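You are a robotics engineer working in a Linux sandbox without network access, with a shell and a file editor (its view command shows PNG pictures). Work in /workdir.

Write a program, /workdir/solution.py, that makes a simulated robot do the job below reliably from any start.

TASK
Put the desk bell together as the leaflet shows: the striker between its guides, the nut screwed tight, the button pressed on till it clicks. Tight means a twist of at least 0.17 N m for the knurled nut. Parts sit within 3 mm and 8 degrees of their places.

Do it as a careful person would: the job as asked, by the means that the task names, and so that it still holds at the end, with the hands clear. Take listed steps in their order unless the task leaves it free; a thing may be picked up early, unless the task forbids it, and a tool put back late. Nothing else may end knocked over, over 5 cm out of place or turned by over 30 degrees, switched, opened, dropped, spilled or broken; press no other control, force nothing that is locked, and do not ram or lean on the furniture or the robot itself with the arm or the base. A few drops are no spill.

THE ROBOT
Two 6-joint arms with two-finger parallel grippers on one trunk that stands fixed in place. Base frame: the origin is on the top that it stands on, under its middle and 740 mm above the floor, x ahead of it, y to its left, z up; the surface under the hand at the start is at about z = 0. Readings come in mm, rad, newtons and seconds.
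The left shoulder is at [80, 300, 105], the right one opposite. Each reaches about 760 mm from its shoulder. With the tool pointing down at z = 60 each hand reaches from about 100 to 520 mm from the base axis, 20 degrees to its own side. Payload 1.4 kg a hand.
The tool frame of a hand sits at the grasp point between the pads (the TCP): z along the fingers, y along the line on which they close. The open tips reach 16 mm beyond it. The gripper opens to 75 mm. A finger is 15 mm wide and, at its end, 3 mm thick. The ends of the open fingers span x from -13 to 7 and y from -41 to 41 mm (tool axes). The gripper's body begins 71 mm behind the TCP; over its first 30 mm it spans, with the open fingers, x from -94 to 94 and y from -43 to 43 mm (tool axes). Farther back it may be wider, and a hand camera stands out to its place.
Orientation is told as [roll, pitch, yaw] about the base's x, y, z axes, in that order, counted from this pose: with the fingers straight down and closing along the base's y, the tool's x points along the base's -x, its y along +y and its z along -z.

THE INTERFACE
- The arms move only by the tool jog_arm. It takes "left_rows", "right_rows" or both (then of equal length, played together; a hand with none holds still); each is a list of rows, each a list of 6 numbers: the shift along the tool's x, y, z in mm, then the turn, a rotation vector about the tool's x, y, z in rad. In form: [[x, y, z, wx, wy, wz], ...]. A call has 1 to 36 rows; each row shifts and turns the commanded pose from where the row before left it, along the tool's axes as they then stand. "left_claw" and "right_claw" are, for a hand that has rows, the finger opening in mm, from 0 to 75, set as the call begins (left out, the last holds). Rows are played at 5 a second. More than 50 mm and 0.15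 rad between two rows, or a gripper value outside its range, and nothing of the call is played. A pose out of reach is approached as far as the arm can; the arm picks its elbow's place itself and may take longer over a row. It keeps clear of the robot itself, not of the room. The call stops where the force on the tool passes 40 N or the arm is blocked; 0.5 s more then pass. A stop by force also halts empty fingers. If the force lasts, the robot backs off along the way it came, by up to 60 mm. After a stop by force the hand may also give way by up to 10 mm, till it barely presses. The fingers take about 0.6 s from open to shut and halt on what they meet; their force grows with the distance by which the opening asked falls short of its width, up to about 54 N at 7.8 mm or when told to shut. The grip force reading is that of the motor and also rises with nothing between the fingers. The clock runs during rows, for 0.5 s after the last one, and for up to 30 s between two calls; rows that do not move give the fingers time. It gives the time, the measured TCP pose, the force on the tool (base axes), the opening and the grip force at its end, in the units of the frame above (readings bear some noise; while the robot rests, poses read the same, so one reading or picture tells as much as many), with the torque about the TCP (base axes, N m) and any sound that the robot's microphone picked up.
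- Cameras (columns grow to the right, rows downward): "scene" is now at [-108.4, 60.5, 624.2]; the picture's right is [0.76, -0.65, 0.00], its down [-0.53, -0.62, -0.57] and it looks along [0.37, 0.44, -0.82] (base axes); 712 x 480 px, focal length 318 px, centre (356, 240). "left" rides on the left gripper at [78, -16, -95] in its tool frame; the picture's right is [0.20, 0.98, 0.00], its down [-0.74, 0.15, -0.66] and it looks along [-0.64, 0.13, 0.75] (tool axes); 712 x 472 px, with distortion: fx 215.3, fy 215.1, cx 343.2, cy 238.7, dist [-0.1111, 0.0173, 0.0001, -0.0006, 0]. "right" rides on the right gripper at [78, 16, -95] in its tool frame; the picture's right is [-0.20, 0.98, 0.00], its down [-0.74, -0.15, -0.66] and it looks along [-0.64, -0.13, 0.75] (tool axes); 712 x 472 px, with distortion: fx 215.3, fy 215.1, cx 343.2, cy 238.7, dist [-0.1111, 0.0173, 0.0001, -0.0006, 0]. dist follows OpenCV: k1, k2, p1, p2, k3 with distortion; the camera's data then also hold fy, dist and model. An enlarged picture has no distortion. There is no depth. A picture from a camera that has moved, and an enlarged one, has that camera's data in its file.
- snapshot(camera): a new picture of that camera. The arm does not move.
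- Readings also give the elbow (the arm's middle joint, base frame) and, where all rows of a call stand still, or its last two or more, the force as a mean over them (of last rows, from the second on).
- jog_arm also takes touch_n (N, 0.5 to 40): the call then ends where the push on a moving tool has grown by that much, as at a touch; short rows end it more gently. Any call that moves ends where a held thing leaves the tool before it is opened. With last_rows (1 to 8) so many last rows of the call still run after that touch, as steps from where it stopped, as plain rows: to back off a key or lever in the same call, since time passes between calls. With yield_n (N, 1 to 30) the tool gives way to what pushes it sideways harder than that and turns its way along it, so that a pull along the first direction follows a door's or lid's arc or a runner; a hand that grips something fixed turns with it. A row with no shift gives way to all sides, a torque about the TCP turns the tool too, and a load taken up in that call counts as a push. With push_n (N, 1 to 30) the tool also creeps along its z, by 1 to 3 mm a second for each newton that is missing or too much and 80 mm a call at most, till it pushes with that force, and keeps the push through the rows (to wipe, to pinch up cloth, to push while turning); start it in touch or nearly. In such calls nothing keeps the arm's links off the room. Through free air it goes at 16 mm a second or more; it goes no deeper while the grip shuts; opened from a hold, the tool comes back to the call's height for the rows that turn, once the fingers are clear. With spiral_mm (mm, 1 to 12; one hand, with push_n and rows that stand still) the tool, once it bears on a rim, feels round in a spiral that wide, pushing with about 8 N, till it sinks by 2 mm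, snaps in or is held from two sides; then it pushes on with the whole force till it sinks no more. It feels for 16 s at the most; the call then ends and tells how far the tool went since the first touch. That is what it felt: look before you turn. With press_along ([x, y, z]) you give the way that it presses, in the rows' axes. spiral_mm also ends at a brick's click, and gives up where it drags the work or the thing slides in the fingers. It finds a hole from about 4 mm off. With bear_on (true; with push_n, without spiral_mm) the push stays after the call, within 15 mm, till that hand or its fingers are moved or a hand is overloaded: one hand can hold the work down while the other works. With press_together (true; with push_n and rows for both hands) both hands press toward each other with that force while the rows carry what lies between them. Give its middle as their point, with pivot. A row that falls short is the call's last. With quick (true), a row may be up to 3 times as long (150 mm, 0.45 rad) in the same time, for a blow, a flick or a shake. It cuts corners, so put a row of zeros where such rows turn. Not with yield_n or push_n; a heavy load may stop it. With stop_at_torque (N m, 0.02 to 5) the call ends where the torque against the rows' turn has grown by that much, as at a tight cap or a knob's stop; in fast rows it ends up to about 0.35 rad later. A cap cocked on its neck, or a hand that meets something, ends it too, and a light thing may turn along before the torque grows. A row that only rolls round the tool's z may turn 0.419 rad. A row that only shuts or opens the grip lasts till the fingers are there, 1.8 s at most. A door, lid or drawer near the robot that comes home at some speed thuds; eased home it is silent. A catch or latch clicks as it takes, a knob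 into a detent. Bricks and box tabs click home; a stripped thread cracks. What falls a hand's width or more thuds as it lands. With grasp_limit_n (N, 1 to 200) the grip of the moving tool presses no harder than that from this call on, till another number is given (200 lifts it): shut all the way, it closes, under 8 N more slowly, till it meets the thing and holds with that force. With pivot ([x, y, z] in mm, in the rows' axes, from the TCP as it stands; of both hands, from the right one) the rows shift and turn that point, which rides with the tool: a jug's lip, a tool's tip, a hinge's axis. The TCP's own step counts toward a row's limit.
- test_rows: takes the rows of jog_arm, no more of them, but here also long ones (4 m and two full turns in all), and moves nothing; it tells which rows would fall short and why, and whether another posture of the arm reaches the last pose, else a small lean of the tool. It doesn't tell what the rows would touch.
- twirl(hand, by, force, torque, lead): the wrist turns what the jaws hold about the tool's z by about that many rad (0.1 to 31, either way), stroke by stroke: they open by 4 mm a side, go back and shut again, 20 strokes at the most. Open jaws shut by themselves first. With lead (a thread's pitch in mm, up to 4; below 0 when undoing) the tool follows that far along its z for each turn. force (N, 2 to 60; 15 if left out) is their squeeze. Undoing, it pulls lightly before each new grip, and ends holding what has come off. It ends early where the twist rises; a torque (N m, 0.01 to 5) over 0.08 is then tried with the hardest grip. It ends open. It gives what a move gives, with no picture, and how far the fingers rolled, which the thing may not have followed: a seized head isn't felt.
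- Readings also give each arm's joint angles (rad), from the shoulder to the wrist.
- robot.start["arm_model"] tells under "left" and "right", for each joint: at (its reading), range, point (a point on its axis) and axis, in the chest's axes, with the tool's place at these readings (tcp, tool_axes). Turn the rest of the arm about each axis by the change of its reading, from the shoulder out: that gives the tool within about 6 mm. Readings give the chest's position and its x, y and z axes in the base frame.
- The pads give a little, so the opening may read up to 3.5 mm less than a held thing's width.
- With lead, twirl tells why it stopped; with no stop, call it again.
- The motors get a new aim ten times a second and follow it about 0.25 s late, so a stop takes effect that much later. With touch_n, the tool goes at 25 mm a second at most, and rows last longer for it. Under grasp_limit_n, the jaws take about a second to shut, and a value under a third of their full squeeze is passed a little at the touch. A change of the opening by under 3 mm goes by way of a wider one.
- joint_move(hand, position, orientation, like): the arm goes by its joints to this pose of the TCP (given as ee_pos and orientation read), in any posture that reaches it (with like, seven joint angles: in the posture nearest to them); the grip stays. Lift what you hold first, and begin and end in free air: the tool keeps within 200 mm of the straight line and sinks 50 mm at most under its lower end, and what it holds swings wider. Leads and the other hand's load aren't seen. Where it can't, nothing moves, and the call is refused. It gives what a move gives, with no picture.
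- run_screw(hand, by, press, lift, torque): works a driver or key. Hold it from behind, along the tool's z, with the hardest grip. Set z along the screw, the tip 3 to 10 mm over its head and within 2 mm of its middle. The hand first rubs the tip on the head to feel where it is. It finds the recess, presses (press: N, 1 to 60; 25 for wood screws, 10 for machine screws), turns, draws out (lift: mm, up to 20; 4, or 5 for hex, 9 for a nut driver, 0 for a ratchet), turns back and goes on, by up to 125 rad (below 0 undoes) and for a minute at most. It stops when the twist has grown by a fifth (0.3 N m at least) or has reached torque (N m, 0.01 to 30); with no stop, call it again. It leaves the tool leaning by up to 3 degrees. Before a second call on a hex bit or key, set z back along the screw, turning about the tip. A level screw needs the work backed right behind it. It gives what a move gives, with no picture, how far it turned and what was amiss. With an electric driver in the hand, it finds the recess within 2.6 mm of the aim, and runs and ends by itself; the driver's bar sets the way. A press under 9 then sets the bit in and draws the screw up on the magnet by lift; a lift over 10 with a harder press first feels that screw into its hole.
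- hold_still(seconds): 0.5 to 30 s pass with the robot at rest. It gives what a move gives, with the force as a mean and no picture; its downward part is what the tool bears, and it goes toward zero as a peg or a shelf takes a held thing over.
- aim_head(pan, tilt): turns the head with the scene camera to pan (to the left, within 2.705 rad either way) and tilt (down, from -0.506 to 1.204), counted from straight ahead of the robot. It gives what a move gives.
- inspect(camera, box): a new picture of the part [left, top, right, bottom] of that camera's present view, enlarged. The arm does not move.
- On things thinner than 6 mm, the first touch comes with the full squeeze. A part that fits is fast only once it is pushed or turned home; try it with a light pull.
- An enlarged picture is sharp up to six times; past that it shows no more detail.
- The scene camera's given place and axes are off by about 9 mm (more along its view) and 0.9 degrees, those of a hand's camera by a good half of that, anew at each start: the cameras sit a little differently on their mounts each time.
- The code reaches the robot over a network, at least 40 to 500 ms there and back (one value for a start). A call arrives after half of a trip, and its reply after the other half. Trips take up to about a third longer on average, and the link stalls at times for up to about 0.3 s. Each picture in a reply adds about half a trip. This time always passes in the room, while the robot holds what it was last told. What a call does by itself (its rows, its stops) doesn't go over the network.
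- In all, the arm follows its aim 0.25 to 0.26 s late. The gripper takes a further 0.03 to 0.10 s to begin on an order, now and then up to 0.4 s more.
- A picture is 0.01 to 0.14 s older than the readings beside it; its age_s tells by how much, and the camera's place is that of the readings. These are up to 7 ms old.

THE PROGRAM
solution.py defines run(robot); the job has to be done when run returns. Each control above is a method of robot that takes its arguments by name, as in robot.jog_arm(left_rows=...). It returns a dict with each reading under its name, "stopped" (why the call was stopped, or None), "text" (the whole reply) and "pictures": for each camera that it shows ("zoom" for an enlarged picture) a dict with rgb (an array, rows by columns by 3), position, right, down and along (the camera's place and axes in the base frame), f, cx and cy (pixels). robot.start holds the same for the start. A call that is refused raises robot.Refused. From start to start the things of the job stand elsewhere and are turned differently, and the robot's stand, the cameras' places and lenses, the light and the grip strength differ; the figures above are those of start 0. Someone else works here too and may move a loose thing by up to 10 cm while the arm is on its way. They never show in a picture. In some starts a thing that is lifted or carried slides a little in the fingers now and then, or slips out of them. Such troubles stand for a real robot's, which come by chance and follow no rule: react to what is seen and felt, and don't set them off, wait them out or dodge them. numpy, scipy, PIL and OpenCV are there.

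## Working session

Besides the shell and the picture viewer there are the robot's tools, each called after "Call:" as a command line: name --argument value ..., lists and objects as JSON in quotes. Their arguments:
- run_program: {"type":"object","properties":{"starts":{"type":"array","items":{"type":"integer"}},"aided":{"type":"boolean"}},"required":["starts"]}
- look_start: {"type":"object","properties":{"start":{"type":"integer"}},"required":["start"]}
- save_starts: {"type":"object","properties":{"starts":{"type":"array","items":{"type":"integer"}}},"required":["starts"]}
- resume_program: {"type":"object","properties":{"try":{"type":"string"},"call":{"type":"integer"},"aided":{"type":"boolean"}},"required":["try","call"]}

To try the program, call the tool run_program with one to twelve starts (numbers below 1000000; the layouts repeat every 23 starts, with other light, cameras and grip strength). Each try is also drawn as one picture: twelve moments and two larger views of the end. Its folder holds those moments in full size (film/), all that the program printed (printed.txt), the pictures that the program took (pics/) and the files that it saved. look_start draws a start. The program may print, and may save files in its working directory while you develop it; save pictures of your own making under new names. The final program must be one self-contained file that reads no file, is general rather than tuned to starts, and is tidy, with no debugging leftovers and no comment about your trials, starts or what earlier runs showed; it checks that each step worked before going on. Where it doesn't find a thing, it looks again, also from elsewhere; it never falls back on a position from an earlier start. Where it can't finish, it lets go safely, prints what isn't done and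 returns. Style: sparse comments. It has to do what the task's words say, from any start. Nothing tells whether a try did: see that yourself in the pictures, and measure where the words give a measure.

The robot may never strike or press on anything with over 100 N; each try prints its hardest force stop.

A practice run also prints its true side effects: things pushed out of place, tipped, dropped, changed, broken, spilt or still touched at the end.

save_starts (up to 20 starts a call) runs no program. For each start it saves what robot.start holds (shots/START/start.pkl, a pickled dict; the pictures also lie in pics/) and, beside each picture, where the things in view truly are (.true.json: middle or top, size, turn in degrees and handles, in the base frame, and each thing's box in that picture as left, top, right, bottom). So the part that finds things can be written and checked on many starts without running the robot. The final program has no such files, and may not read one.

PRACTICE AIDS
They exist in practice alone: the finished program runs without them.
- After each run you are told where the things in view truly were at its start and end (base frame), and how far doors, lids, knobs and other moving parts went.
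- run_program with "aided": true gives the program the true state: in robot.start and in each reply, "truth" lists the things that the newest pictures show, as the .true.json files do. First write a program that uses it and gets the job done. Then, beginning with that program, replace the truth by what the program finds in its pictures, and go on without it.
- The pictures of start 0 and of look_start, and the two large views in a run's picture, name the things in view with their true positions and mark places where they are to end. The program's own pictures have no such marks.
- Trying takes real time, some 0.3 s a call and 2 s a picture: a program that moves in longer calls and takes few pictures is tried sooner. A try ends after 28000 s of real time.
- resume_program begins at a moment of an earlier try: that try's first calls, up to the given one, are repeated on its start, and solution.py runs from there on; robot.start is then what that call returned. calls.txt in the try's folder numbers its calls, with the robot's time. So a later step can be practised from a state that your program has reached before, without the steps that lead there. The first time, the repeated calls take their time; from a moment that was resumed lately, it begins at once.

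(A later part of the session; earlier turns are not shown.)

```bash
cd /workdir && cat src/e_plan.py src/f_eye.py src/g_scout.py
```

```text
PAD = np.array([(6.4, 15.8), (-5.5, 15.6), (-29.4, -15), (6.7, -15)])
HULL = np.array([(x, y, z) for x in (-94, -60, -25, 10) for y in (-45, 0, 45) for z in (-71, -101, -140)]
                + [(x, y, z) for x in (45, 72, 98) for y in (-38, 6) for z in (-74, -120)], float)
TILTS = (0, 0.12, 0.25, 0.38, 0.5, 0.62, 0.72, -0.15, -0.3, -0.42)


def in_hand(tilt, tips):
    """The pose, in the tool's frame, of an upright thing with the lowest fingertip that high on it.
    Its x points to the camera's side, to which the hand leans by tilt."""
    up, out = np.array([-np.sin(tilt), 0, -np.cos(tilt)]), np.array([np.cos(tilt), 0, -np.sin(tilt)])
    h, o = PAD @ up[::2], PAD @ out[::2]
    h, low = h - h.min() - 3, h.min()
    cuts = [o[i] + (o[i - 1] - o[i]) * h[i] / (h[i] - h[i - 1]) for i in range(4) if h[i] * h[i - 1] < 0]
    return pose(np.c_[out, np.cross(up, out), up], out * np.mean(cuts) + up * (low - tips))


class Grip:
    """A way to hold a part: its pose in the tool's frame, its width there, and whether it can go on the bell so."""

    def __init__(self, part, tilt, turn=0.0, hammer=False):
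        self.part, self.tilt, self.width = part, tilt, 2 * (5.5 if hammer else part.radius)
        self.pose = in_hand(tilt, 7.2 if hammer else part.tips) @ upright(yaw=turn) @ upright(-HAMMER * hammer)
        self.on_table = part.tips == 0 and not hammer
        self.cost = 3 * abs(tilt) + 0.5 * abs(np.sin(turn)) + 0.3 * hammer
        self.fits = -18 * np.cos(turn) - 36 * max(tilt, 0) > 13.2 if hammer else True


def grips(part):
    if part is not STRIKER:
        return [Grip(part, t) for t in TILTS]
    return ([Grip(part, t, a) for t in TILTS for a in (0, -0.2, 0.2, -0.4, 0.4) if t < 0.4 or abs(a) < 0.3]
            + [Grip(part, t, PI + a, True) for t in TILTS for a in np.arange(-10, 10) * 0.31])


def to_segment(P, a, b):
    s = np.clip((P - a) @ (b - a) / ((b - a) @ (b - a)), 0, 1)
    return np.linalg.norm(P - a - np.outer(s, b - a), axis=1)


class Room:
    """What stands where, and the ways for the hand between it."""

    def __init__(self, arm):
        self.arm, self.chain = arm, arm.chain
        self.places, self.leaflet, self.board = {}, None, None

    def to_leaflet(self, P):
        if self.leaflet is None:
            return np.full(len(P), 1e3)
        x, y, z = apply(inv(self.leaflet), P).T
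        return np.max([abs(x) - 210, -y * 0.82 + z * 0.57 - 79, y - 97, z - 265], 0)

    def to_board(self, p):
        return 1e3 if self.board is None else (abs(apply(inv(self.board), p)[:2]) - [75, 30]).max()

    def gap(self, links, opening, skip=(), load=None):
        """The least room, in mm, round the hand and what it carries."""
        T, _, joints = self.chain.frames(links)
        tips = [(x, s * (opening / 2 + y), z) for s in (-1, 1) for x, y, z in
                ((6, 2, 16), (-6, 2, 16), (7, 6, -5), (-22, 6, -5), (7, 14, -30), (-20, 14, -30), (-42, 8, -30), (7, 18, -52), (-58, 10, -52))]
        hull = apply(T, HULL)
        P = np.r_[hull, apply(T, tips if load is None else np.r_[tips, load])]
        base = np.r_[self.chain.base, 0]
        gaps = [hull[:, 2] - 8, self.to_leaflet(P) - 15, self.to_leaflet(joints[2:]) - 60,
                to_segment(np.r_[P, joints[3:]], np.zeros(3), np.array([-165.0, 0, 600])) - 55,
                to_segment(P, base, base + 100 * UP) - 42, to_segment(P, joints[1], joints[2]) - 30]
        for part, W in self.places.items():
            if part not in skip:
                d = np.linalg.norm(P[:, :2] - W[:2, 3], axis=1)
                for radius, top in {FOOT: ((42, 13), (29, 45), (12, 78)), STRIKER: ((24, 15),)}.get(part, ((part.radius, part.height),)):
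                    gaps.append(np.maximum(d - radius, P[:, 2] - W[2, 3] - top) - 5)
        return min(g.min() for g in gaps)

    def stances(self, W, grip, rise, turning, side=0.0):
        """Tool poses for a grip on a thing at W from which it can rise that far, as (cost, pose), the best first."""
        found, back = [], inv(grip.pose)
        for a in np.arange(-16, 16) * PI / 16 if turning else [0]:
            T = W @ upright(yaw=a) @ back
            links = self.chain.rough(T)
            slack = self.arm.slack(links)
            if slack > 0:
                slack = min(slack, self.arm.slack(self.chain.rough(shifted(T, rise * UP))))
            if slack > 0:
                found.append((0.4 * abs(abs(links[5]) - side) + 8 * max(0.12 - slack, 0) + 1.5 * max(0.75 - links[2], 0), T))
        return sorted(found, key=lambda c: c[0])

    def stance(self, W, grip, rise, turning, side=0.0, skip=()):
        best = None
        for cost, T in self.stances(W, grip, rise, turning, side):
            if best and cost > best[0]:
                break
            gap = min(self.gap(self.chain.rough(shifted(T, z * UP)), min(75, grip.width + 16), skip) for z in (0, rise))
            cost += 0.05 * max(20 - gap, 0)
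            if gap > 0 and (not best or cost < best[0]) and self.allows([shifted(T, z * UP) for z in (rise, rise / 2, -2)]):
                best = cost, T
        return best

    def allows(self, poses):
        """Whether the robot would take these tool poses, even a little nearer to its base."""
        r, az = self.chain.polar(poses[0][:3, 3])
        out = np.array([np.cos(az), np.sin(az), 0])
        path = [self.chain.rough(shifted(T, -7 * out)) for T in poses]
        lead_in = [np.r_[-az, -0.3, 1.75, 1.4, PI / 2, 0]]
        return all(q is not None for q in path) and self.arm.allows(lead_in + path, 1)

    def raised(self, T, rise):
        """True joint angles for the pose lifted, leaning outward as far as the arm needs."""
        az, tip = self.chain.polar(T[:3, 3])[1], apply(T, TIP)
        for lean in np.arange(0, 1.0, 0.08):
            R = rot(np.array([np.sin(az), -np.cos(az), 0]) * lean) @ T[:3, :3]
            links = self.chain.rough(pose(R, tip + rise * UP - R @ TIP))
            if self.arm.slack(links) > -0.02:
                return links

    def way(self, B, opening, load=None):
        """Stations from here to the tool pose B: up, across and down."""
        A, a, b = self.arm.tool, self.arm.links, self.chain.solve(B)
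        low = [apply(T, [TIP] if load is None else np.r_[[TIP], load])[:, 2].min() for T in (A, B)]
        ends = min(self.gap(q, opening, load=load) for q in (a, b))
        best = None
        for height, inward in itertools.product((80, 110, 150, 200), (0, 1)):
            high = [self.raised(T, height - z) if z < height - 3 else q for T, z, q in zip((A, B), low, (a, b))]
            if any(q is None for q in high):
                continue
            if inward:
                drawn = [np.r_[q[0], -0.3, 1.75, 1.4, PI / 2, q[5]] for q in high]
                high = [high[0]] + drawn + [high[1]]
            across = np.concatenate([np.linspace(p, q, 2 + int(abs(q - p).max() / 0.07)) for p, q in zip(high, high[1:])])
            dip = min(apply(self.chain.fk(q), [TIP] if load is None else np.r_[[TIP], load])[:, 2].min() for q in across)
            gap = min(min(self.gap(q, opening, load=load) for q in across), dip - 66)
            if (not best or gap > best[0]) and self.arm.allows(across[np.linspace(0, len(across) - 1, 24).astype(int)]):
                best = gap, [a] + high + [b]
                if gap >= np.clip(ends, 0, 6):
                    break
        if not best or best[0] < min(ends, 0) - 8:
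            raise Again('no clear way for the arm')
        return best[1]

    def travel(self, B, opening=None, load=None):
        if self.arm.adrift:
            self.arm.rest()
        stations, path = self.way(B, max(opening or 0, self.arm.width), load), []
        for a, b in zip(stations, stations[1:]):
            if abs(b - a).max() > 0.003:
                path += self.arm.swing(a, b)
        options = {} if opening is None else {'left_claw': float(opening)}
        if not self.arm.follow(path or [stations[-1]], **options):
            raise Again('the arm was stopped on its way')


def corners(part, margin):
    x1 = 24 if part is STRIKER else part.radius
    ring = np.array([(np.cos(a), np.sin(a), 0) for a in np.arange(8) * PI / 4]) * (x1 + margin)
    return np.r_[ring, ring * (0.5 if part is FOOT else 1) + UP * (part.height + margin / 2)]


class Eye:
    """Close looks with the hand's camera: at a part where it stands, at the bell, at what the hand holds."""

    def __init__(self, robot):
        self.robot, self.arm = robot, Arm(robot)
        self.body, self.chain, self.room = self.arm.body, self.arm.chain, Room(self.arm)
        self.places, self.built = self.room.places, {}
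        self.held, self.hold, self.looks = None, None, 0
        self.yaws, self.votes = np.arange(360) * PI / 180, np.zeros(360)

    def in_the_way(self):
        tool = inv(self.body.mount)
        return [(fingers(self.arm.width), tool)] + ([(self.held.solids, tool @ self.hold)] if self.held else [])

    def stack(self, without=None):
        """The bell so far; its loose parts lie off its axis and give no edges."""
        solids = list(FOOT.solids)
        for part, height in self.built.items():
            if part is not without:
                solids += [tube(NUT.radius, 9.6, 5.13, height)] if part is NUT else [Screen(s, height) for s in part.solids]
        return solids

    def on_bell(self, height, yaw=0.0):
        return self.places[FOOT] @ upright(UP * height, yaw)

    def gauge_fingers(self):
        T = inv(self.body.mount)
        view = View(self.arm.picture(apply(T, [(x, y, z) for x, z in ((0, 28), (15, -40), (-35, -15)) for y in (-60, 60)])))
        solids = fingers(self.arm.width, -0.15)
        T, share = view.find(solids, at_depths(T, TIP, np.arange(0.9, 1.1, 0.015)), 12, lean=0.006, spin=0.006, reaches=(10, 6, 4, 3, 2, 2))
        self.note('fingers', view, [(solids, T)], share, (inv(T) @ inv(self.body.seat))[:3, 3])
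        if share > 0.45:
            self.body.seat = inv(T)
        return share > 0.45

    def frame(self, part, doubt):
        points = corners(part, doubt + 4)
        if part is FOOT and PLUNGER in self.built:
            points = np.r_[points, corners(BUTTON, doubt + 4) + UP * BUTTON.seat]
        points = apply(inv(self.arm.camera) @ self.places[part], points)
        if self.held:
            points = np.r_[points, apply(inv(self.body.mount) @ self.hold, corners(self.held, 4))]
        return View(self.arm.picture(points))

    def sight(self, part, doubt=3.0, view=None, first=False):
        """Looks for a part within doubt mm of where it should be, and corrects its place and the arm's model."""
        view, arm, body = view or self.frame(part, doubt), self.arm, self.body
        W, hiding = self.places[part], self.in_the_way()
        T = inv(arm.camera) @ W
        spread = 0.01 + 0.6 * doubt / np.linalg.norm(T[:3, 3]) + 0.08 * first
        scales = 1 + 0.022 * np.arange(-round(spread / 0.022), round(spread / 0.022) + 1)
        turns = (0,) if part is not STRIKER or doubt < 5 else (-0.2, -0.1, 0, 0.1, 0.2)
        guesses = [G for a in turns for G in at_depths(T @ upright(yaw=a), part.middle, scales)]
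        solids = self.stack() if part is FOOT else part.showing
        lean = 0.1 if first else 0.02 if part in (FOOT, PLUNGER) else 0.004
        T, share = view.find(solids, guesses, doubt, hiding, lean=lean, spin=0.1 if part is STRIKER else 1e-3,
                             reaches=(12, 8, 5, 3, 2, 2) if first else (6, 4, 3, 2, 2))
        point = POST_TOP * UP if part is FOOT else part.middle * UP
        seen = apply(T, point)
        ok = share > 0.4
        if ok:
            facts = arm.q, arm.aim, seen, point[2], 0.003 if part is FOOT else 0.008, T[:3, 2] if part is FOOT else None
            ok = body.thing is part and body.learn(*facts)
            if not ok:
                body.expect(part, np.r_[apply(arm.camera, seen)[:2], W[2, 3] if part is not FOOT else 0], 50, 0.2)
                ok = body.learn(*facts)
        if ok:
            self.places[part] = upright(body.x[27:], yaw_of(arm.camera @ T) if part is STRIKER else yaw_of(W))
            if part is FOOT and not self.built:
                self.vote(view, T, np.linalg.norm((self.places[part] - W)[:2, 3]) > 8)
        else:
            body.thing = None
        self.note(part.name, view, [(solids + ([GUIDES] if part is FOOT else []), T @ upright(yaw=yaw_of(self.places[part]) - yaw_of(arm.camera @ T)), hiding)], share, ok,
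                  self.places[part][:3, 3], np.degrees(yaw_of(self.places[part])), 'moved', (self.places[part] - W)[:3, 3], 'sur', getattr(body, 'surprise', 0),
                  'scale', np.linalg.norm(apply(inv(arm.camera), self.places[part][:3, 3] + point)) / np.linalg.norm(seen))
        return ok

    def vote(self, view, T, anew):
        """Adds this picture's evidence for the guides' direction."""
        T = T @ upright(yaw=-yaw_of(self.arm.camera @ T))
        maps, votes = np.array(view.maps(1)), []
        for a in self.yaws:
            G = T @ upright(yaw=a)
            u = view.pixel(apply(G, GUIDES.P))
            d = view.pixel(apply(G, GUIDES.P + 0.1 * GUIDES.D)) - u
            way = np.round(np.arctan2(-d[:, 0], d[:, 1]) * 12 / PI).astype(int) % 12
            x, y = np.clip(np.round(u), 0, view.size - 1).astype(int).T
            votes.append(maps[way, y, x].mean())
        self.votes = self.votes * (not anew) + np.array(votes) - np.median(votes)
        k = self.votes.argmax()
        a, b, c = self.votes[[k - 1, k, (k + 1) % 360]]
        self.places[FOOT] = upright(self.places[FOOT][:3, 3], self.yaws[k] + 0.5 * (a - c) / (a - 2 * b + c) * PI / 180)
        far = abs(wrap(self.yaws - self.yaws[k])) > 0.15
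        self.note('vote', None, None, np.argmax(votes), np.max(votes) - np.median(votes), 'sum', k, b, self.votes[far].max())

    def vantage(self, p, height, yaw, lean=0.0):
        """True joint angles with the fingertips that high, from which the camera sees the point well."""
        R = (upright(yaw=self.chain.polar(p)[1] + PI + yaw) @ inv(in_hand(lean, 0)))[:3, :3]
        T = pose(R, np.r_[p[:2], height] - R @ TIP - 0.3 * (height - 50) * unit(R[:, 0] * [1, 1, 0]))
        links = self.room.raised(T, 0)
        if links is not None and self.room.gap(links, 75) > 5 and self.room.allows([self.chain.fk(links)]):
            return links

    def look_in_hand(self, view=None, doubt=2.5):
        part, tool, close = self.held, inv(self.body.mount), view is None
        view = view or View(self.arm.picture(apply(tool @ self.hold, corners(part, doubt + 4))))
        hiding, grasp = self.in_the_way()[:1], UP * (part.tips + 3) if part is PLUNGER else part.middle
        if FOOT in self.places:
            hiding.append((self.stack(), inv(self.arm.camera) @ self.places[FOOT]))
        T, share = view.find(part.solids, at_depths(tool @ self.hold, grasp, (0.98, 1, 1.02)), doubt, hiding, lean=0.02, spin=0.05 if part is STRIKER else 1e-3)
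        hold = self.body.mount @ T
        D = inv(self.hold) @ hold
        self.note('held ' + part.name, view, [(part.solids, T, hiding)], share, 'd', apply(D, grasp) - grasp, np.degrees(rotvec(D[:3, :3])), 'y', apply(hold, grasp * UP)[1],
                  'scale', np.linalg.norm(apply(tool @ self.hold, grasp)) / np.linalg.norm(apply(T, grasp)))
        if share < 0.35:
            return False
        was, now = apply(tool @ self.hold, grasp), apply(T, grasp)
        scale = np.linalg.norm(was) / np.linalg.norm(now)
        slid = np.linalg.norm(now * scale - was) > 0.8 or np.linalg.norm(rotvec(D[:3, :3])) > 0.035
        if slid and not close:
            return self.look_in_hand(doubt=doubt + 2)
        self.looks = 1 if slid else min(self.looks + 1, 3)
        self.hold = self.body.mount @ at_depths(T, grasp, [scale ** (self.looks / (self.looks + 1))])[0]
        return True

    def look_on_bell(self, part, view, heights):
        """How high a part sits on the post and how it is turned against the guides; None where it isn't seen there."""
        F = inv(self.arm.camera) @ self.places[FOOT]
        hiding = self.in_the_way() + [(self.stack(part), F)]
        T, share = view.find(part.solids, [F @ upright(UP * z) for z in heights], 1.5, hiding, lean=0.02, spin=0.05 if part is STRIKER else 1e-3)
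        eye, mark = inv(F)[:3, 3], part.middle * UP if part is not STRIKER else 4 * UP
        ray = apply(inv(F) @ T, mark) - eye
        nearest = eye - ray * (eye[:2] @ ray[:2]) / (ray[:2] @ ray[:2])
        self.note('on bell ' + part.name, view, [(part.solids, T, hiding)], share, nearest - mark, (inv(F) @ T)[:3, 3], np.degrees(rotvec((inv(F) @ T)[:3, :3])))
        if share > 0.35 and np.linalg.norm(nearest[:2]) < 2:
            return nearest[2] - mark[2], yaw_of(inv(F) @ T)


class Scout(Eye):
    def station(self, azimuth, radius, yaw=0.0, height=200):
        """True joint angles with the hand high, leaning outward."""
        out = np.array([np.cos(azimuth), np.sin(azimuth), 0])
        R = rot(0.3 * np.cross(out, UP)) @ rot(UP * (azimuth + yaw)) @ DOWN
        return self.chain.solve(pose(R, np.r_[self.chain.base, height] + radius * out))

    def park(self):
        """Takes the arm out of the head camera's way."""
        azimuth = -self.arm.links[0]
        stations = [self.arm.links, self.station(azimuth, 230), self.station(1.75, 230), self.station(1.75, 340)]
        if not self.arm.follow([q for a, b in zip(stations, stations[1:]) for q in self.arm.swing(a, b, 220)]):
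            raise Again('the arm was stopped on its way')

    def head_views(self):
        self.robot.aim_head(pan=0.55, tilt=0.9)
        whole = self.robot.snapshot(camera='scene')['pictures']['scene']
        C = camera_pose(whole)
        yield whole
        ground = upright(C[:3, 3] * [1, 1, 0], 0.6)
        for x, y in ((270, -130), (270, 130), (500, -160), (500, 160), (760, -180), (760, 180)):
            X = apply(inv(C) @ ground, [(x + a, y + b, z) for a in (-140, 140) for b in (-180, 180) for z in (0, 40)])
            yield enlarge(self.robot, 'scene', whole, [whole['cx'], whole['cy']] + whole['f'] * X[:, :2] / X[:, 2:])
```

```bash
cd /workdir && cat src/h_job.py src/z_dev.py; cat src/t6.py t6.py 2>/dev/null
```

```text
class Job(Scout):
    def calibrate(self):
        """Learns the arm's errors from the foot, seen from several sides."""
        seen, gauged = 0, False
        for height, yaw, lean in ((125, 0, 0.2), (95, 0.9, 0), (90, 1.7, 0), (100, 1.3, 0.4), (90, 0, -0.15), (95, -1.0, 0.35), (88, -1.6, 0)):
            links = self.vantage(self.places[FOOT][:3, 3], height, yaw, lean)
            if links is not None:
                self.room.travel(self.chain.fk(links), 75)
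                gauged = gauged or self.gauge_fingers()
                seen += self.sight(FOOT, 10 if seen else 35, first=not seen)
        self.note('body', None, None, self.body.x[:27] * 1000)

    def meeting(self, part):
        """The height on the bell at which a part first meets it."""
        return PLUNGER.seat + PLUNGER.height if part is BUTTON else POST_TOP

    def bell_stance(self, grip):
        part = grip.part
        rise = self.meeting(part) + 12 - part.entry - part.seat
        return self.room.stance(self.on_bell(part.seat), grip, rise, part is not STRIKER, 1.4, [FOOT, part])

    def table_stance(self, W, grip):
        return self.room.stance(W, grip, 28, grip.part is not STRIKER, skip=[grip.part])

    def choose(self, options, then):
        """The best grip and tool pose on a standing part among those that also have the stance that `then` gives."""
        best = None
        for grip in sorted(options, key=lambda g: g.cost):
            if best and grip.cost > best[0]:
                break
            put = then(grip)
            take = put and self.table_stance(self.places[grip.part], grip)
            if take and (not best or grip.cost + take[0] + put[0] < best[0]):
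                best = grip.cost + take[0] + put[0], grip, take[1]
        return best and best[1:]

    def free_spots(self, part):
        """Places on the table that are clear of everything, those best for the arm first."""
        others = np.array([W[:2, 3] for other, W in self.places.items() if other is not part])
        sizes = np.array([other.radius for other in self.places if other is not part])
        spots = [np.r_[self.chain.base + r * np.array([np.cos(a), np.sin(a)]), 0] for r in range(170, 400, 30) for a in np.arange(-1.0, 1.0, 0.1)]
        room = [min((np.linalg.norm(others - p[:2], axis=1) - sizes).min(), self.room.to_leaflet(p[None])[0] - 60, self.room.to_board(p)) for p in spots]
        costs = [abs(self.chain.polar(p)[0] - 270) + 3 * max(90 - gap, 0) for p, gap in zip(spots, room)]
        return [spots[i] for i in np.argsort(costs) if room[i] > 45]

    def halts(self, part):
        """Poses on the table from which a part could be taken to the bell."""
        wanted = list(itertools.islice((g for g in sorted(grips(part), key=lambda g: g.cost) if self.for_bell(g)), 4))
        for spot in self.free_spots(part)[:6]:
            options = []
            for yaw in np.arange(18) * PI / 9 if part is STRIKER else [0]:
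                S = upright(spot, yaw)
                options += [(g.cost + stance[0], yaw) for g in wanted for stance in [self.table_stance(S, g)] if stance]
            for yaw in dict.fromkeys(yaw for _, yaw in sorted(options)):
                yield upright(spot, yaw)

    def ferry(self, part):
        """Moves a part that no grip can take straight to the bell."""
        options = [g for g in grips(part) if g.tilt <= 0.5 and self.table_stance(self.places[part], g)]
        for S in self.halts(part):
            plan = self.choose(options, lambda g: self.table_stance(S, g))
            if plan:
                self.pick(part, *plan)
                return self.set_down(S)
        raise Failed(f'the {part.name} is out of reach')

    def set_down(self, S):
        part, stance = self.held, self.table_stance(S, self.grip)
        S = stance[1] @ self.grip.pose
        self.room.travel(shifted(S, 25 * UP) @ inv(self.hold), load=self.load())
        self.check_hold()
        self.move(shifted(S, 4 * UP) @ inv(self.hold), 30)
        low = min(apply(self.arm.tool, np.r_[self.load(), [TIP]])[:, 2])
        self.arm.sink(self.hold[:3, 3], low + 1.5)
        W = self.arm.tool @ self.hold
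        self.let_go()
        self.places[part] = upright(W[:3, 3] * [1, 1, 0], yaw_of(W))
        self.move(shifted(self.arm.tool, UP * (part.height + 12)))

    def for_bell(self, grip):
        return grip.fits and self.bell_stance(grip)

    def move(self, T, speed=50, free=True):
        if not self.arm.line(T, speed, free=free):
            raise Again('the arm was stopped')

    def confirm(self, part, doubt, view=None):
        """Sights a part, or else searches for it; the step is begun anew where it has been moved."""
        was = self.places[part]
        if not (self.sight(part, doubt, view) or self.sight(part, doubt + 15)):
            self.places.pop(part)
            raise Again(f'the {part.name} is not where it was')
        if np.linalg.norm((self.places[part] - was)[:2, 3]) > doubt + 8:
            raise Again(f'the {part.name} has moved')

    def pick(self, part, grip, T):
        arm = self.arm
        self.note('grip', None, None, part.name, grip.tilt, grip.width, self.chain.rough(T))
        self.places[part], relative = T @ grip.pose, inv(grip.pose)
        self.room.travel(self.chain.fk(self.room.raised(T, 55)), min(75, grip.width + 18))
        self.confirm(part, 20)
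        for rise in (part.height - part.tips + 10, 2.5):
            self.move(shifted(self.places[part] @ relative, UP * rise))
            self.confirm(part, 3)
        grasp = grip.pose[:3, 3]
        for _ in range(3):
            miss = self.places[part][:3, 3] - apply(arm.tool, grasp)
            self.note('miss', None, None, miss)
            if np.linalg.norm(miss[:2]) > 1.0:
                arm.centre(grasp, self.places[part][:3, 3], 0.9, 3)
                miss = self.places[part][:3, 3] - apply(arm.tool, grasp)
            if -1.0 < miss[2] < 2.0:
                break
            arm.sink(grasp, -miss[2] + 1.0 * grip.on_table)
        self.confirm(part, 3)
        self.note('before', None, None, (inv(grip.pose) @ inv(arm.tool) @ self.places[part])[:3, 3])
        arm.grip(0, 6, grasp_limit_n=part.squeeze)
        self.note('shut', None, None, arm.width, arm.reply['left_gripper_force'])
        if abs(arm.width + 1 - grip.width) > 3:
            arm.grip(min(75, grip.width + 18))
            raise Again(f'the fingers missed the {part.name}')
        self.hold = inv(arm.tool) @ self.places.pop(part)
        self.hold[1, 3] -= apply(self.hold, HAMMER * (grip.width < 2 * part.radius))[1]
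        self.held, self.grip, self.looks, self.body.thing = part, grip, 0, None
        self.look_in_hand()
        self.move(shifted(arm.tool, 26 * UP), 40)
        self.check_hold()

    def check_hold(self, view=None):
        if self.arm.width < self.grip.width - 4 or not (self.look_in_hand(view) or self.look_in_hand(doubt=8)):
            raise Again(f'the {self.held.name} is not held as it was')

    def load(self):
        return apply(self.hold, np.r_[corners(self.held, 0), [np.zeros(3)]])

    def let_go(self):
        self.arm.grip(self.grip.width + 10, 2)
        self.held = None

    def look_at_work(self, doubt=2):
        """Gives the held part's pose in the bell's frame."""
        view = self.frame(FOOT, doubt)
        self.check_hold(view)
        self.confirm(FOOT, doubt, view)
        return inv(self.places[FOOT]) @ self.arm.tool @ self.hold

    def over(self, height, turn):
        return self.on_bell(height, turn) @ inv(self.hold)

    def thread(self, part, turn):
        """Lines the held part up with the post and lowers it until it has entered."""
        arm, meet = self.arm, self.meeting(part) - part.entry
        for _ in range(4):
            self.move(self.over(meet + 5, turn), 25)
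            for _ in range(4):
                self.look_at_work()
                point, target = apply(self.hold, UP * part.entry), apply(self.places[FOOT], UP * self.meeting(part))
                miss = arm.aside(point, target)
                self.note('aside', None, None, miss, 'gap', (apply(arm.tool, point) - target)[2], 'lean', np.degrees((arm.tool @ self.hold)[:2, 2]))
                if np.linalg.norm(miss) < 0.55:
                    break
                arm.centre(point, target, 0.4, spin=15 * (part is STRIKER))
                self.note('centred', None, None, arm.aside(point, target))
            arm.sink(point, (apply(arm.tool, point) - target)[2] + (9 if part is PLUNGER else 6))
            self.body.touched(0.3)
            P = self.look_at_work()
            self.note('entered', None, None, apply(P, UP * part.entry) - UP * self.meeting(part), arm.reply['left_wrist_force'])
            if apply(P, UP * part.entry)[2] < self.meeting(part) - (4.5 if part is PLUNGER else 2.2) or part is BUTTON:
                return
            if part is PLUNGER:
                eye = apply(inv(self.places[FOOT]), arm.camera[:3, 3])
                deeper = np.clip((eye[2] - POST_TOP + 0.3) / (eye[2] - P[2, 3]), 0.96, 1.04)
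                self.hold = self.body.mount @ at_depths(inv(self.body.mount) @ self.hold, np.zeros(3), [deeper])[0]
        raise Again(f'the {part.name} did not go on')

    def put_on(self, part):
        arm = self.arm
        stance = self.bell_stance(self.grip)
        if not stance:
            raise Again('the bell is out of reach with this grip')
        turn = yaw_of(inv(self.places[FOOT]) @ stance[1] @ self.grip.pose)
        self.room.travel(self.over(max(self.meeting(part) - part.entry, POST_TOP) + 11, turn), load=self.load())
        self.look_at_work(8)
        arm.clicked = False
        self.thread(part, turn)
        if part is BUTTON:
            self.press()
        elif part is not NUT:
            if part is STRIKER:
                self.move(self.over(part.seat + 10, turn), 30, False)
                P = self.look_at_work()
                self.note('yaw', None, None, np.degrees(yaw_of(P)), apply(P, [[0, 0, 0], HAMMER]))
            tips = apply(inv(self.hold), TIP)[2]
            self.move(self.over(max(part.seat - 0.5, POST_TOP + 2 - tips if part is PLUNGER else 0), turn), 30, False)
        self.body.touched(0.5)
        P = self.look_at_work()
        self.note('seated', None, None, P[:3, 3], part.seat, arm.reply['left_wrist_force'])
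        if P[2, 3] > part.seat + 11 or np.linalg.norm(apply(P, UP * part.entry)[:2]) > 5:
            raise Again(f'the {part.name} did not go down')
        self.let_go()
        self.built[part] = part.seat + 5 * (part is NUT)
        self.move(shifted(arm.tool, UP * max(10, self.meeting(part) + 8 - apply(arm.tool, TIP)[2])))
        view = self.frame(FOOT, 3)
        self.confirm(FOOT, 3, view)
        self.look_on_bell(part, view, self.built[part] + np.array([-2, 0, 2, 4]))

    def press(self):
        arm = self.arm
        point, start = apply(self.places[FOOT], UP * BUTTON.seat), arm.links
        for force in (6, 11, 16, 20):
            if arm.clicked:
                break
            arm.bear([start] * 3, point, [force - 2.5, force])
            self.note('press', None, None, force, arm.reply['left_wrist_force'], (inv(self.places[FOOT]) @ arm.tool @ self.hold)[:3, 3], arm.clicked)
        arm.relax()

    def sweep(self):
        """The grip on the nut and the turns about the post that give the hand its longest stroke."""
        ahead = self.chain.polar(self.places[FOOT][:3, 3])[1] + PI - yaw_of(self.places[FOOT])
        options = []
        for grip in grips(NUT):
            def free(turn):
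                links = self.chain.rough(self.on_bell(NUT.seat + 1, turn) @ inv(grip.pose))
                return self.arm.slack(links) > 0.05 and links[2] > 0.55 and self.room.gap(links, 38, [FOOT]) > 0

            runs = [list(run) for ok, run in itertools.groupby(ahead + np.arange(30, -31, -1) * 0.1, free) if ok]
            options += [(len(run) - 6 * grip.cost, grip, run) for run in runs if len(run) > 4]
        for _, grip, run in sorted(options, key=lambda o: -o[0]):
            if self.room.allows([self.on_bell(NUT.seat, turn) @ inv(grip.pose) for turn in run[::2]]):
                return grip, run[0], run[-1]
        raise Failed('the nut is out of reach')

    def arc(self, T, angles):
        return [self.chain.solve(self.on_bell(0, a) @ inv(self.places[FOOT]) @ T) for a in angles]

    def screw(self):
        """Turns the nut stroke by stroke, bearing on it so that the foot stays put, until the twist is high."""
        arm = self.arm
        grip, first, last = self.sweep()
        self.note('sweep', None, None, grip.tilt, first - last)
        grasp, level = grip.pose[:3, 3], NUT.seat + 1
        self.room.travel(self.on_bell(level + 22, first) @ inv(grip.pose), 38)
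        self.confirm(FOOT, 8)
        self.move(self.on_bell(level + 1, first) @ inv(grip.pose), 30)
        for _ in range(int(50 / (first - last)) + 1):
            view = self.frame(FOOT, 4)
            self.confirm(FOOT, 4, view)
            seen = self.look_on_bell(NUT, view, self.built[NUT] + np.array([-2, 0, 2]))
            if seen:
                self.built[NUT] = seen[0]
            axis = apply(self.places[FOOT], UP * level)
            miss = axis - apply(arm.tool, grasp)
            if abs(miss[2]) > 1.5:
                arm.sink(grasp, -miss[2])
            arm.centre(grasp, axis, 0.7, 3)
            self.note('regrip', None, None, miss, axis - apply(arm.tool, grasp))
            if abs(arm.grip(0, 5, grasp_limit_n=200) + 1 - grip.width) > 3:
                arm.grip(38)
                raise Again('the fingers missed the nut')
            path = self.arc(arm.tool, np.arange(0, last - first - 0.01, -0.1))
            arm.bear(path[:1] * 3, axis, [10, 18])
            tight, twists = False, []
            for i in range(0, len(path) - 1, 4):
                done = arm.bear(path[i:i + 5], axis, 18)
                twists.append(arm.reply['left_ft_torque'][2])
                tight = twists[-1] > 0.42
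                if tight or not done:
                    break
            self.note('twists', None, None, twists, arm.reply['left_wrist_force'], arm.width)
            arm.relax()
            arm.grip(38, 2)
            self.body.touched(0.7)
            if tight:
                break
            self.built[NUT] = max(NUT.seat - 0.5, self.built[NUT] - 0.2 * (first - last))
            self.confirm(FOOT, 4)
            turn = yaw_of(inv(self.places[FOOT]) @ arm.tool @ grip.pose)
            back = first - last + wrap(last - turn)
            ease = 0.5 - 0.5 * np.cos(np.linspace(0, PI, int(back / 0.09) + 4))
            arm.follow(self.arc(self.on_bell(level, turn) @ inv(grip.pose), back * ease[1:]))
        self.built[NUT] = NUT.seat - 0.5
        self.move(shifted(arm.tool, UP * 20))
        view = self.frame(FOOT, 3)
        self.confirm(FOOT, 3, view)
        self.look_on_bell(NUT, view, self.built[NUT] + np.array([-2, 0, 2, 4]))
        if not tight:
            raise Failed('the nut is not tight')

    def fit(self, part):
        if FOOT not in self.places:
            self.locate(FOOT)
        if not self.held:
            if part not in self.places:
                self.locate(part)
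            plan = self.choose(grips(part), self.for_bell)
            if not plan:
                self.ferry(part)
                raise Again(f'the {part.name} has to be gripped anew')
            self.pick(part, *plan)
        self.put_on(part)

    def back_off(self):
        arm = self.arm
        if self.held and arm.width < self.grip.width - 4:
            self.note('lost', None, None, self.held.name, arm.width, arm.tool[:3, 3])
            self.held = None
        arm.rest()
        low = apply(arm.tool, np.r_[self.load(), [TIP]] if self.held else [TIP])[:, 2].min()
        if low < 85:
            arm.line(shifted(arm.tool, UP * min(85 - low, 45)))

    def persist(self, step, *args):
        for _ in range(6):
            try:
                return step(*args)
            except Again as why:
                reason = why
                self.note('AGAIN', None, None, why)
                self.back_off()
        raise Failed(reason)


import pickle, time, base64, zlib
np.set_printoptions(precision=2, suppress=True, linewidth=200)
COUNT, LOG = [0], []
class Counting:
    def __init__(self, robot, calls=0):
        self._r, self.calls, self.zooms, self.start, self.Refused = robot, calls, 0, robot.start, robot.Refused
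    def __getattr__(self, name):
        f = getattr(self._r, name)
        def g(*a, **k):
            r = f(*a, **k)
            self.calls += 1
            if name == 'inspect':
                r['pictures']['zoom']['n'] = self.zooms
                self.zooms += 1
            return r
        return g
_init = View.__init__
def _vinit(self, pic):
    _init(self, pic); self.n = pic.get('n')
View.__init__ = _vinit
def _note(self, tag, view, items, *facts):
    if view is not None:
        COUNT[0] += 1
        im = (255 * np.clip(view.rgb / 255. * 1.3, 0, 1) ** 0.7).astype(np.uint8)
        for it in items:
            P, u, n = view.draw(it[0], it[1], it[2] if len(it) > 2 else ())
            for x in u: im[int(round(x[1])), int(round(x[0]))] = (0, 255, 0)
        cv2.imwrite('o%03d_%s.jpg' % (COUNT[0], tag.replace(' ', '_')), im[..., ::-1], [cv2.IMWRITE_JPEG_QUALITY, 88])
        LOG.append(dict(id=COUNT[0], tag=tag, n=view.n, T=items[0][1] if items else None, camera=self.arm.camera, mount=self.body.mount, width=self.arm.width, hold=self.hold,
                        held=self.held and self.held.name, places={p.name: W for p, W in self.places.items()}, built=[p.name for p in self.built], q=self.arm.q, aim=self.arm.aim))
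        pickle.dump(LOG, open('fits.pkl', 'wb'))
        tag = '[%d] %s' % (COUNT[0], tag)
    print('%6.1f' % self.arm.reply['time'], tag, *[('%.3f' % f if isinstance(f, float) else str(f).replace('\n', '')) for f in facts])
Job.note = _note
NAMES = {'bell foot': FOOT, 'bell striker': STRIKER, 'bell spacer': SPACER, 'fibre washer': WASHER, 'bell gong': GONG, 'knurled nut': NUT, 'bell plunger': PLUNGER, 'bell button': BUTTON}
BY = {p.name: p for p in NAMES.values()}
def from_truth(job, truth):
    for t in truth:
        if t['name'] in NAMES:
            part = NAMES[t['name']]
            W = upright(np.r_[t['centre'][:2], part.rest], np.radians(t['yaw']))
            job.places[part] = W @ upright([-7.5, 0, 0]) if part is STRIKER else W
        if t['name'] == 'bell parts board':
            job.room.board = upright(np.r_[t['centre'][:2], 0], np.radians(t['yaw']))
        if t['name'] == 'bell leaflet':
            job.room.leaflet = upright(np.r_[t['centre'][:2], 0], np.radians(t['yaw']))
def _plain(v):
    if isinstance(v, Part): return ('PART', v.name)
    if isinstance(v, Grip): return ('GRIP', _plain(v.__dict__))
    if isinstance(v, dict): return {_plain(k): _plain(x) for k, x in v.items() if not (isinstance(k, str) and k in ('robot', 'arm', 'body', 'chain', 'room', 'places', 'pictures', 'lens', 'truth', 'scout'))}
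    if isinstance(v, list): return [_plain(x) for x in v]
    return v
def _back(v):
    if isinstance(v, tuple) and len(v) == 2 and isinstance(v[0], str):
        if v[0] == 'PART': return BY[v[1]]
        g = Grip.__new__(Grip); g.__dict__.update(_back(v[1])); return g
    if isinstance(v, dict): return {_back(k): _back(x) for k, x in v.items()}
    if isinstance(v, list): return [_back(x) for x in v]
    return v
def checkpoint(job, name):
    s = _plain(job.robot.start)
    s['pictures'] = {c: dict(p, rgb=np.zeros(p['rgb'].shape, np.uint8)) for c, p in job.robot.start['pictures'].items()}
    d = dict(start=s, calls=job.robot.calls, job=_plain(job.__dict__), arm=_plain(job.arm.__dict__), body=_plain(job.body.__dict__), room=_plain(job.room.__dict__), places=_plain(job.places))
    open('cp_%s.txt' % name, 'w').write(base64.b64encode(zlib.compress(pickle.dumps(d))).decode())
    print('checkpoint', name, 'after call', job.robot.calls)
def restore(robot, text):
    d = pickle.loads(zlib.decompress(base64.b64decode(text)))
    r = Counting(robot, d['calls']); r.start = d['start']
    job = Job(r)
    for o, k in ((job, 'job'), (job.arm, 'arm'), (job.body, 'body'), (job.room, 'room')): o.__dict__.update(_back(d[k]))
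    job.places.update(_back(d['places']))
    return job
def look_truth(job):
    T = {t['name']: t for t in job.robot.snapshot(camera='scene')['truth']}
    T.update({t['name']: t for t in job.robot.snapshot(camera='left')['truth']})
    return T
def _locate(self, part):
    T = look_truth(self)
    name = [n for n in NAMES if NAMES[n] is part][0]
    for az in (0.3, -0.6, -1.5, None):
        if name in T: break
        self.room.travel(self.chain.fk(self.station(az, 230, 1.57) if az else self.station(1.75, 300)), load=self.load() if self.held else None)
        T = look_truth(self)
    print('LOCATE', T.get(name))
    if name not in T or T[name]['tilt'] > 5 or abs(T[name]['foot_top_z'][0] - part.rest) > 1.5:
        raise Failed('lies badly')
    from_truth(self, [T[name]])
Job.locate = _locate
def run(robot):
    job = Job(Counting(robot))
    shots, T = [], {t['name']: t for t in robot.start['truth']}
    job.park()
    shots += [('scene', p, camera_pose(p)) for p in job.head_views()]
    T.update(look_truth(job))
    from_truth(job, T.values())
    job.arm.follow(job.arm.swing(job.arm.links, job.station(1.75, 230)))
    job.calibrate()
    for az in (0.6, -0.4, -1.3):
        job.room.travel(job.chain.fk(job.station(az, 230, 1.57)), 0)
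        r = job.robot.inspect(camera='left', box=[0, 0, 712, 472])
        shots.append(('hand', r['pictures']['zoom'], job.arm.camera, job.body.mount))
        T.update({t['name']: t for t in r['truth']})
    pickle.dump((shots, T), open('survey.pkl', 'wb'))
    foot = job.places[FOOT]
    from_truth(job, T.values())
    print('foot est', foot[:3, 3], np.degrees(yaw_of(foot)), 'true', T['bell foot'])
    job.places[FOOT] = foot
    try:
        for part in ORDER:
            checkpoint(job, 'before' + part.name)
            job.persist(job.fit, part)
            if part is NUT:
                checkpoint(job, 'loose')
                job.persist(job.screw)
        print('DONE')
    except Failed as why:
        print('FAILED', why)
    print([(n, t['centre'], t['yaw'], t['tilt']) for n, t in look_truth(job).items()])
```

```bash
cd /workdir; cat lib.py; cat summ.py; cat ov.py; cat tmp/ed.py; cat view.py; ls runs | tail -30; ls shots; ls shots/3 shots/3/*
```

```text
import pickle,json,time,glob,sys,os
exec(''.join(open(f).read() for f in sorted(glob.glob('/workdir/src/[a-h]_*.py'))))
from view import mont
np.set_printoptions(precision=2,suppress=True,linewidth=200)
def rundir(run): return glob.glob(f'/workdir/runs/{run}*')[0]
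def load_pic(f):
    d=json.load(open(f[:-4]+'.json')); d['rgb']=cv2.imread(f)[...,::-1].copy(); return d
def zooms(run): return sorted(glob.glob(rundir(run)+'/pics/*_zoom.png'),key=lambda f:int(os.path.basename(f).split('_')[0]))
def fit_entry(run,i):
    L=pickle.load(open(rundir(run)+'/fits.pkl','rb')); e=[e for e in L if e['id']==i][0]; Z=zooms(run)
    return e,load_pic(Z[e['n']+len(Z)-1-max(x['n'] for x in L if x['n'] is not None)])
def over(view,items,sc=1):
    im=(255*np.clip(view.rgb/255.*1.3,0,1)**0.7).astype(np.uint8)
    im=cv2.resize(im,None,fx=sc,fy=sc,interpolation=cv2.INTER_CUBIC)
    for it in items:
        P,u,n=view.draw(it[0],it[1],it[2] if len(it)>2 else ())
        for x in (u+0.5)*sc-0.5: im[int(round(x[1])),int(round(x[0]))]=(0,255,0)
    return im
from scipy.optimize import least_squares
def fit_shape(make, p0, sig, views, lean=0.03, rounds=(8,6,4,3,2,2), prior=None):
    """views: [(View, T, hiding)]"""
    p=np.array(p0,float); Ts=[T for _,T,_ in views]; T0=list(Ts)
    for reach in rounds:
        data=[]
        for (v,_,hid),T in zip(views,Ts):
            S=make(p); P,u,n=v.draw(S,T,hid); off,g=v.probe(u,n,reach)
            # derivative of the outline wrt params through nearest neighbours on the normal
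            from scipy.spatial import cKDTree
            Jp=[]
            for k in range(len(p)):
                d=p.copy(); d[k]+=0.05; P2,u2,n2=v.draw(make(d),T,hid)
                dist,i=cKDTree(np.c_[u2,8*abs(n2)]).query(np.c_[u,8*abs(n)])
                Jp.append(np.where(dist<3,((u2[i]-u)*n).sum(1)/0.05,0))
            X=apply(T,P); a=np.c_[n,-(n*X[:,:2]).sum(1)/X[:,2]]*(v.f/X[:,2:])@T[:3,:3]
            data.append((off,g**2/(g**2+0.07**2),np.array(Jp).T,np.c_[a,np.cross(P,a)]))
        def res(x):
            r=[(p+x[:len(p)]-p0)/sig]
            for j,(off,w,Jp,Jt) in enumerate(data):
                d=x[len(p)+6*j:len(p)+6*j+6]
                D=inv(T0[j])@Ts[j]
                r+= [np.sqrt(w)*(Jp@x[:len(p)]+Jt@d-off)/(0.3*reach),(rotvec(D[:3,:3])+d[3:])/np.array([lean,lean,1e-3])]
                if prior: r.append(prior(j,Ts[j]@pose(rot(d[3:]),d[:3])))
            return np.concatenate(r)
        x=least_squares(res,np.zeros(len(p)+6*len(Ts)),loss='cauchy').x
        Ts=[T@pose(rot(x[len(p)+6*j+3:len(p)+6*j+6]),x[len(p)+6*j:len(p)+6*j+3]) for j,T in enumerate(Ts)]; p=p+x[:len(p)]
        print(reach,p)
    return p,Ts
import sys,glob,re
for d in sorted(glob.glob(f'runs/{sys.argv[1]}*'),key=lambda d:(d.split('_')[0],int(d.split('start')[1]))):
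    if len(sys.argv)>2 and d.split('start')[1] not in sys.argv[2:]: continue
    print('=====',d)
    for l in open(d+'/printed.txt'):
        l=l.rstrip()
        m=re.search(r'\] (?:held |on bell )?\w+ (0\.\d+)',l)
        if re.search(r'AGAIN|SOUND|LOCATE|FAILED|DONE|lost|foot est| grip |before \[|Error|Traceback|sweep|False \[|seated',l) or (m and float(m.group(1))<0.5): print(l[:170])
import sys,glob,cv2,numpy as np
from view import mont
run=sorted(glob.glob(f"runs/{sys.argv[1]}*"))[0]
ids=[]
for a in sys.argv[2:]:
    if '-' in a: x,y=a.split('-'); ids+=list(range(int(x),int(y)+1))
    else: ids.append(int(a))
fs=[glob.glob(f'{run}/o{i:03d}_*.jpg')[0] for i in ids]
n=len(fs); cols=1 if n==1 else 2 if n<=4 else 3 if n<=9 else 4
mont([cv2.imread(f)[...,::-1] for f in fs],'tmp/ov.png',cols,{1:1.5,2:1,3:0.8,4:0.62}[cols],[f.split('/')[-1] for f in fs])
def sub(f,a,b,n=1):
    f='/workdir/src/'+f
    s=open(f).read(); assert s.count(a)>=1,(f,a); open(f,'w').write(s.replace(a,b,n))
import pickle,sys,cv2,numpy as np
def mont(ims,out,cols=2,sc=1.0,labels=None,gain=None):
    o=[]
    for k,im in enumerate(ims):
        im=np.ascontiguousarray(im[...,::-1]) if im.ndim==3 else cv2.cvtColor(im,cv2.COLOR_GRAY2BGR)
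        if gain: im=(255*np.clip(im/255.*gain,0,1)**0.75).astype(np.uint8)
        im=cv2.resize(im,None,fx=sc,fy=sc,interpolation=cv2.INTER_AREA if sc<1 else cv2.INTER_CUBIC)
        if labels: cv2.putText(im,str(labels[k]),(3,12),0,0.45,(0,255,255),1)
        o.append(im)
    h=max(i.shape[0] for i in o);w=max(i.shape[1] for i in o)
    M=np.zeros(((len(o)+cols-1)//cols*h,cols*w,3),np.uint8)
    for k,i in enumerate(o): M[k//cols*h:k//cols*h+i.shape[0],k%cols*w:k%cols*w+i.shape[1]]=i
    cv2.imwrite(out,M)
009_start0
009_start23
010_start0
011_start14
011_start19
012_start0
013_start0
014_start0
015_start0
016_start0
017_start0
018_start0
019_start0
020_start0
021_start0
022_start0
023_start0
024_start0
025_start0
026_start0
027_start0
028_start0
029_start1
029_start2
029_start3
029_start4
030_start2
031_start0
032_start0
033_start0
0
1
10
11
12
13
14
15
16
17
18
19
2
20
21
22
23
24
25
3
4
46
47
5
6
7
8
9
shots/3/start.pkl

shots/3:
pics
start.pkl

shots/3/pics:
000_left.json
000_left.png
000_left.true.json
000_right.json
000_right.png
000_right.true.json
000_scene.json
000_scene.png
000_scene.true.json
```

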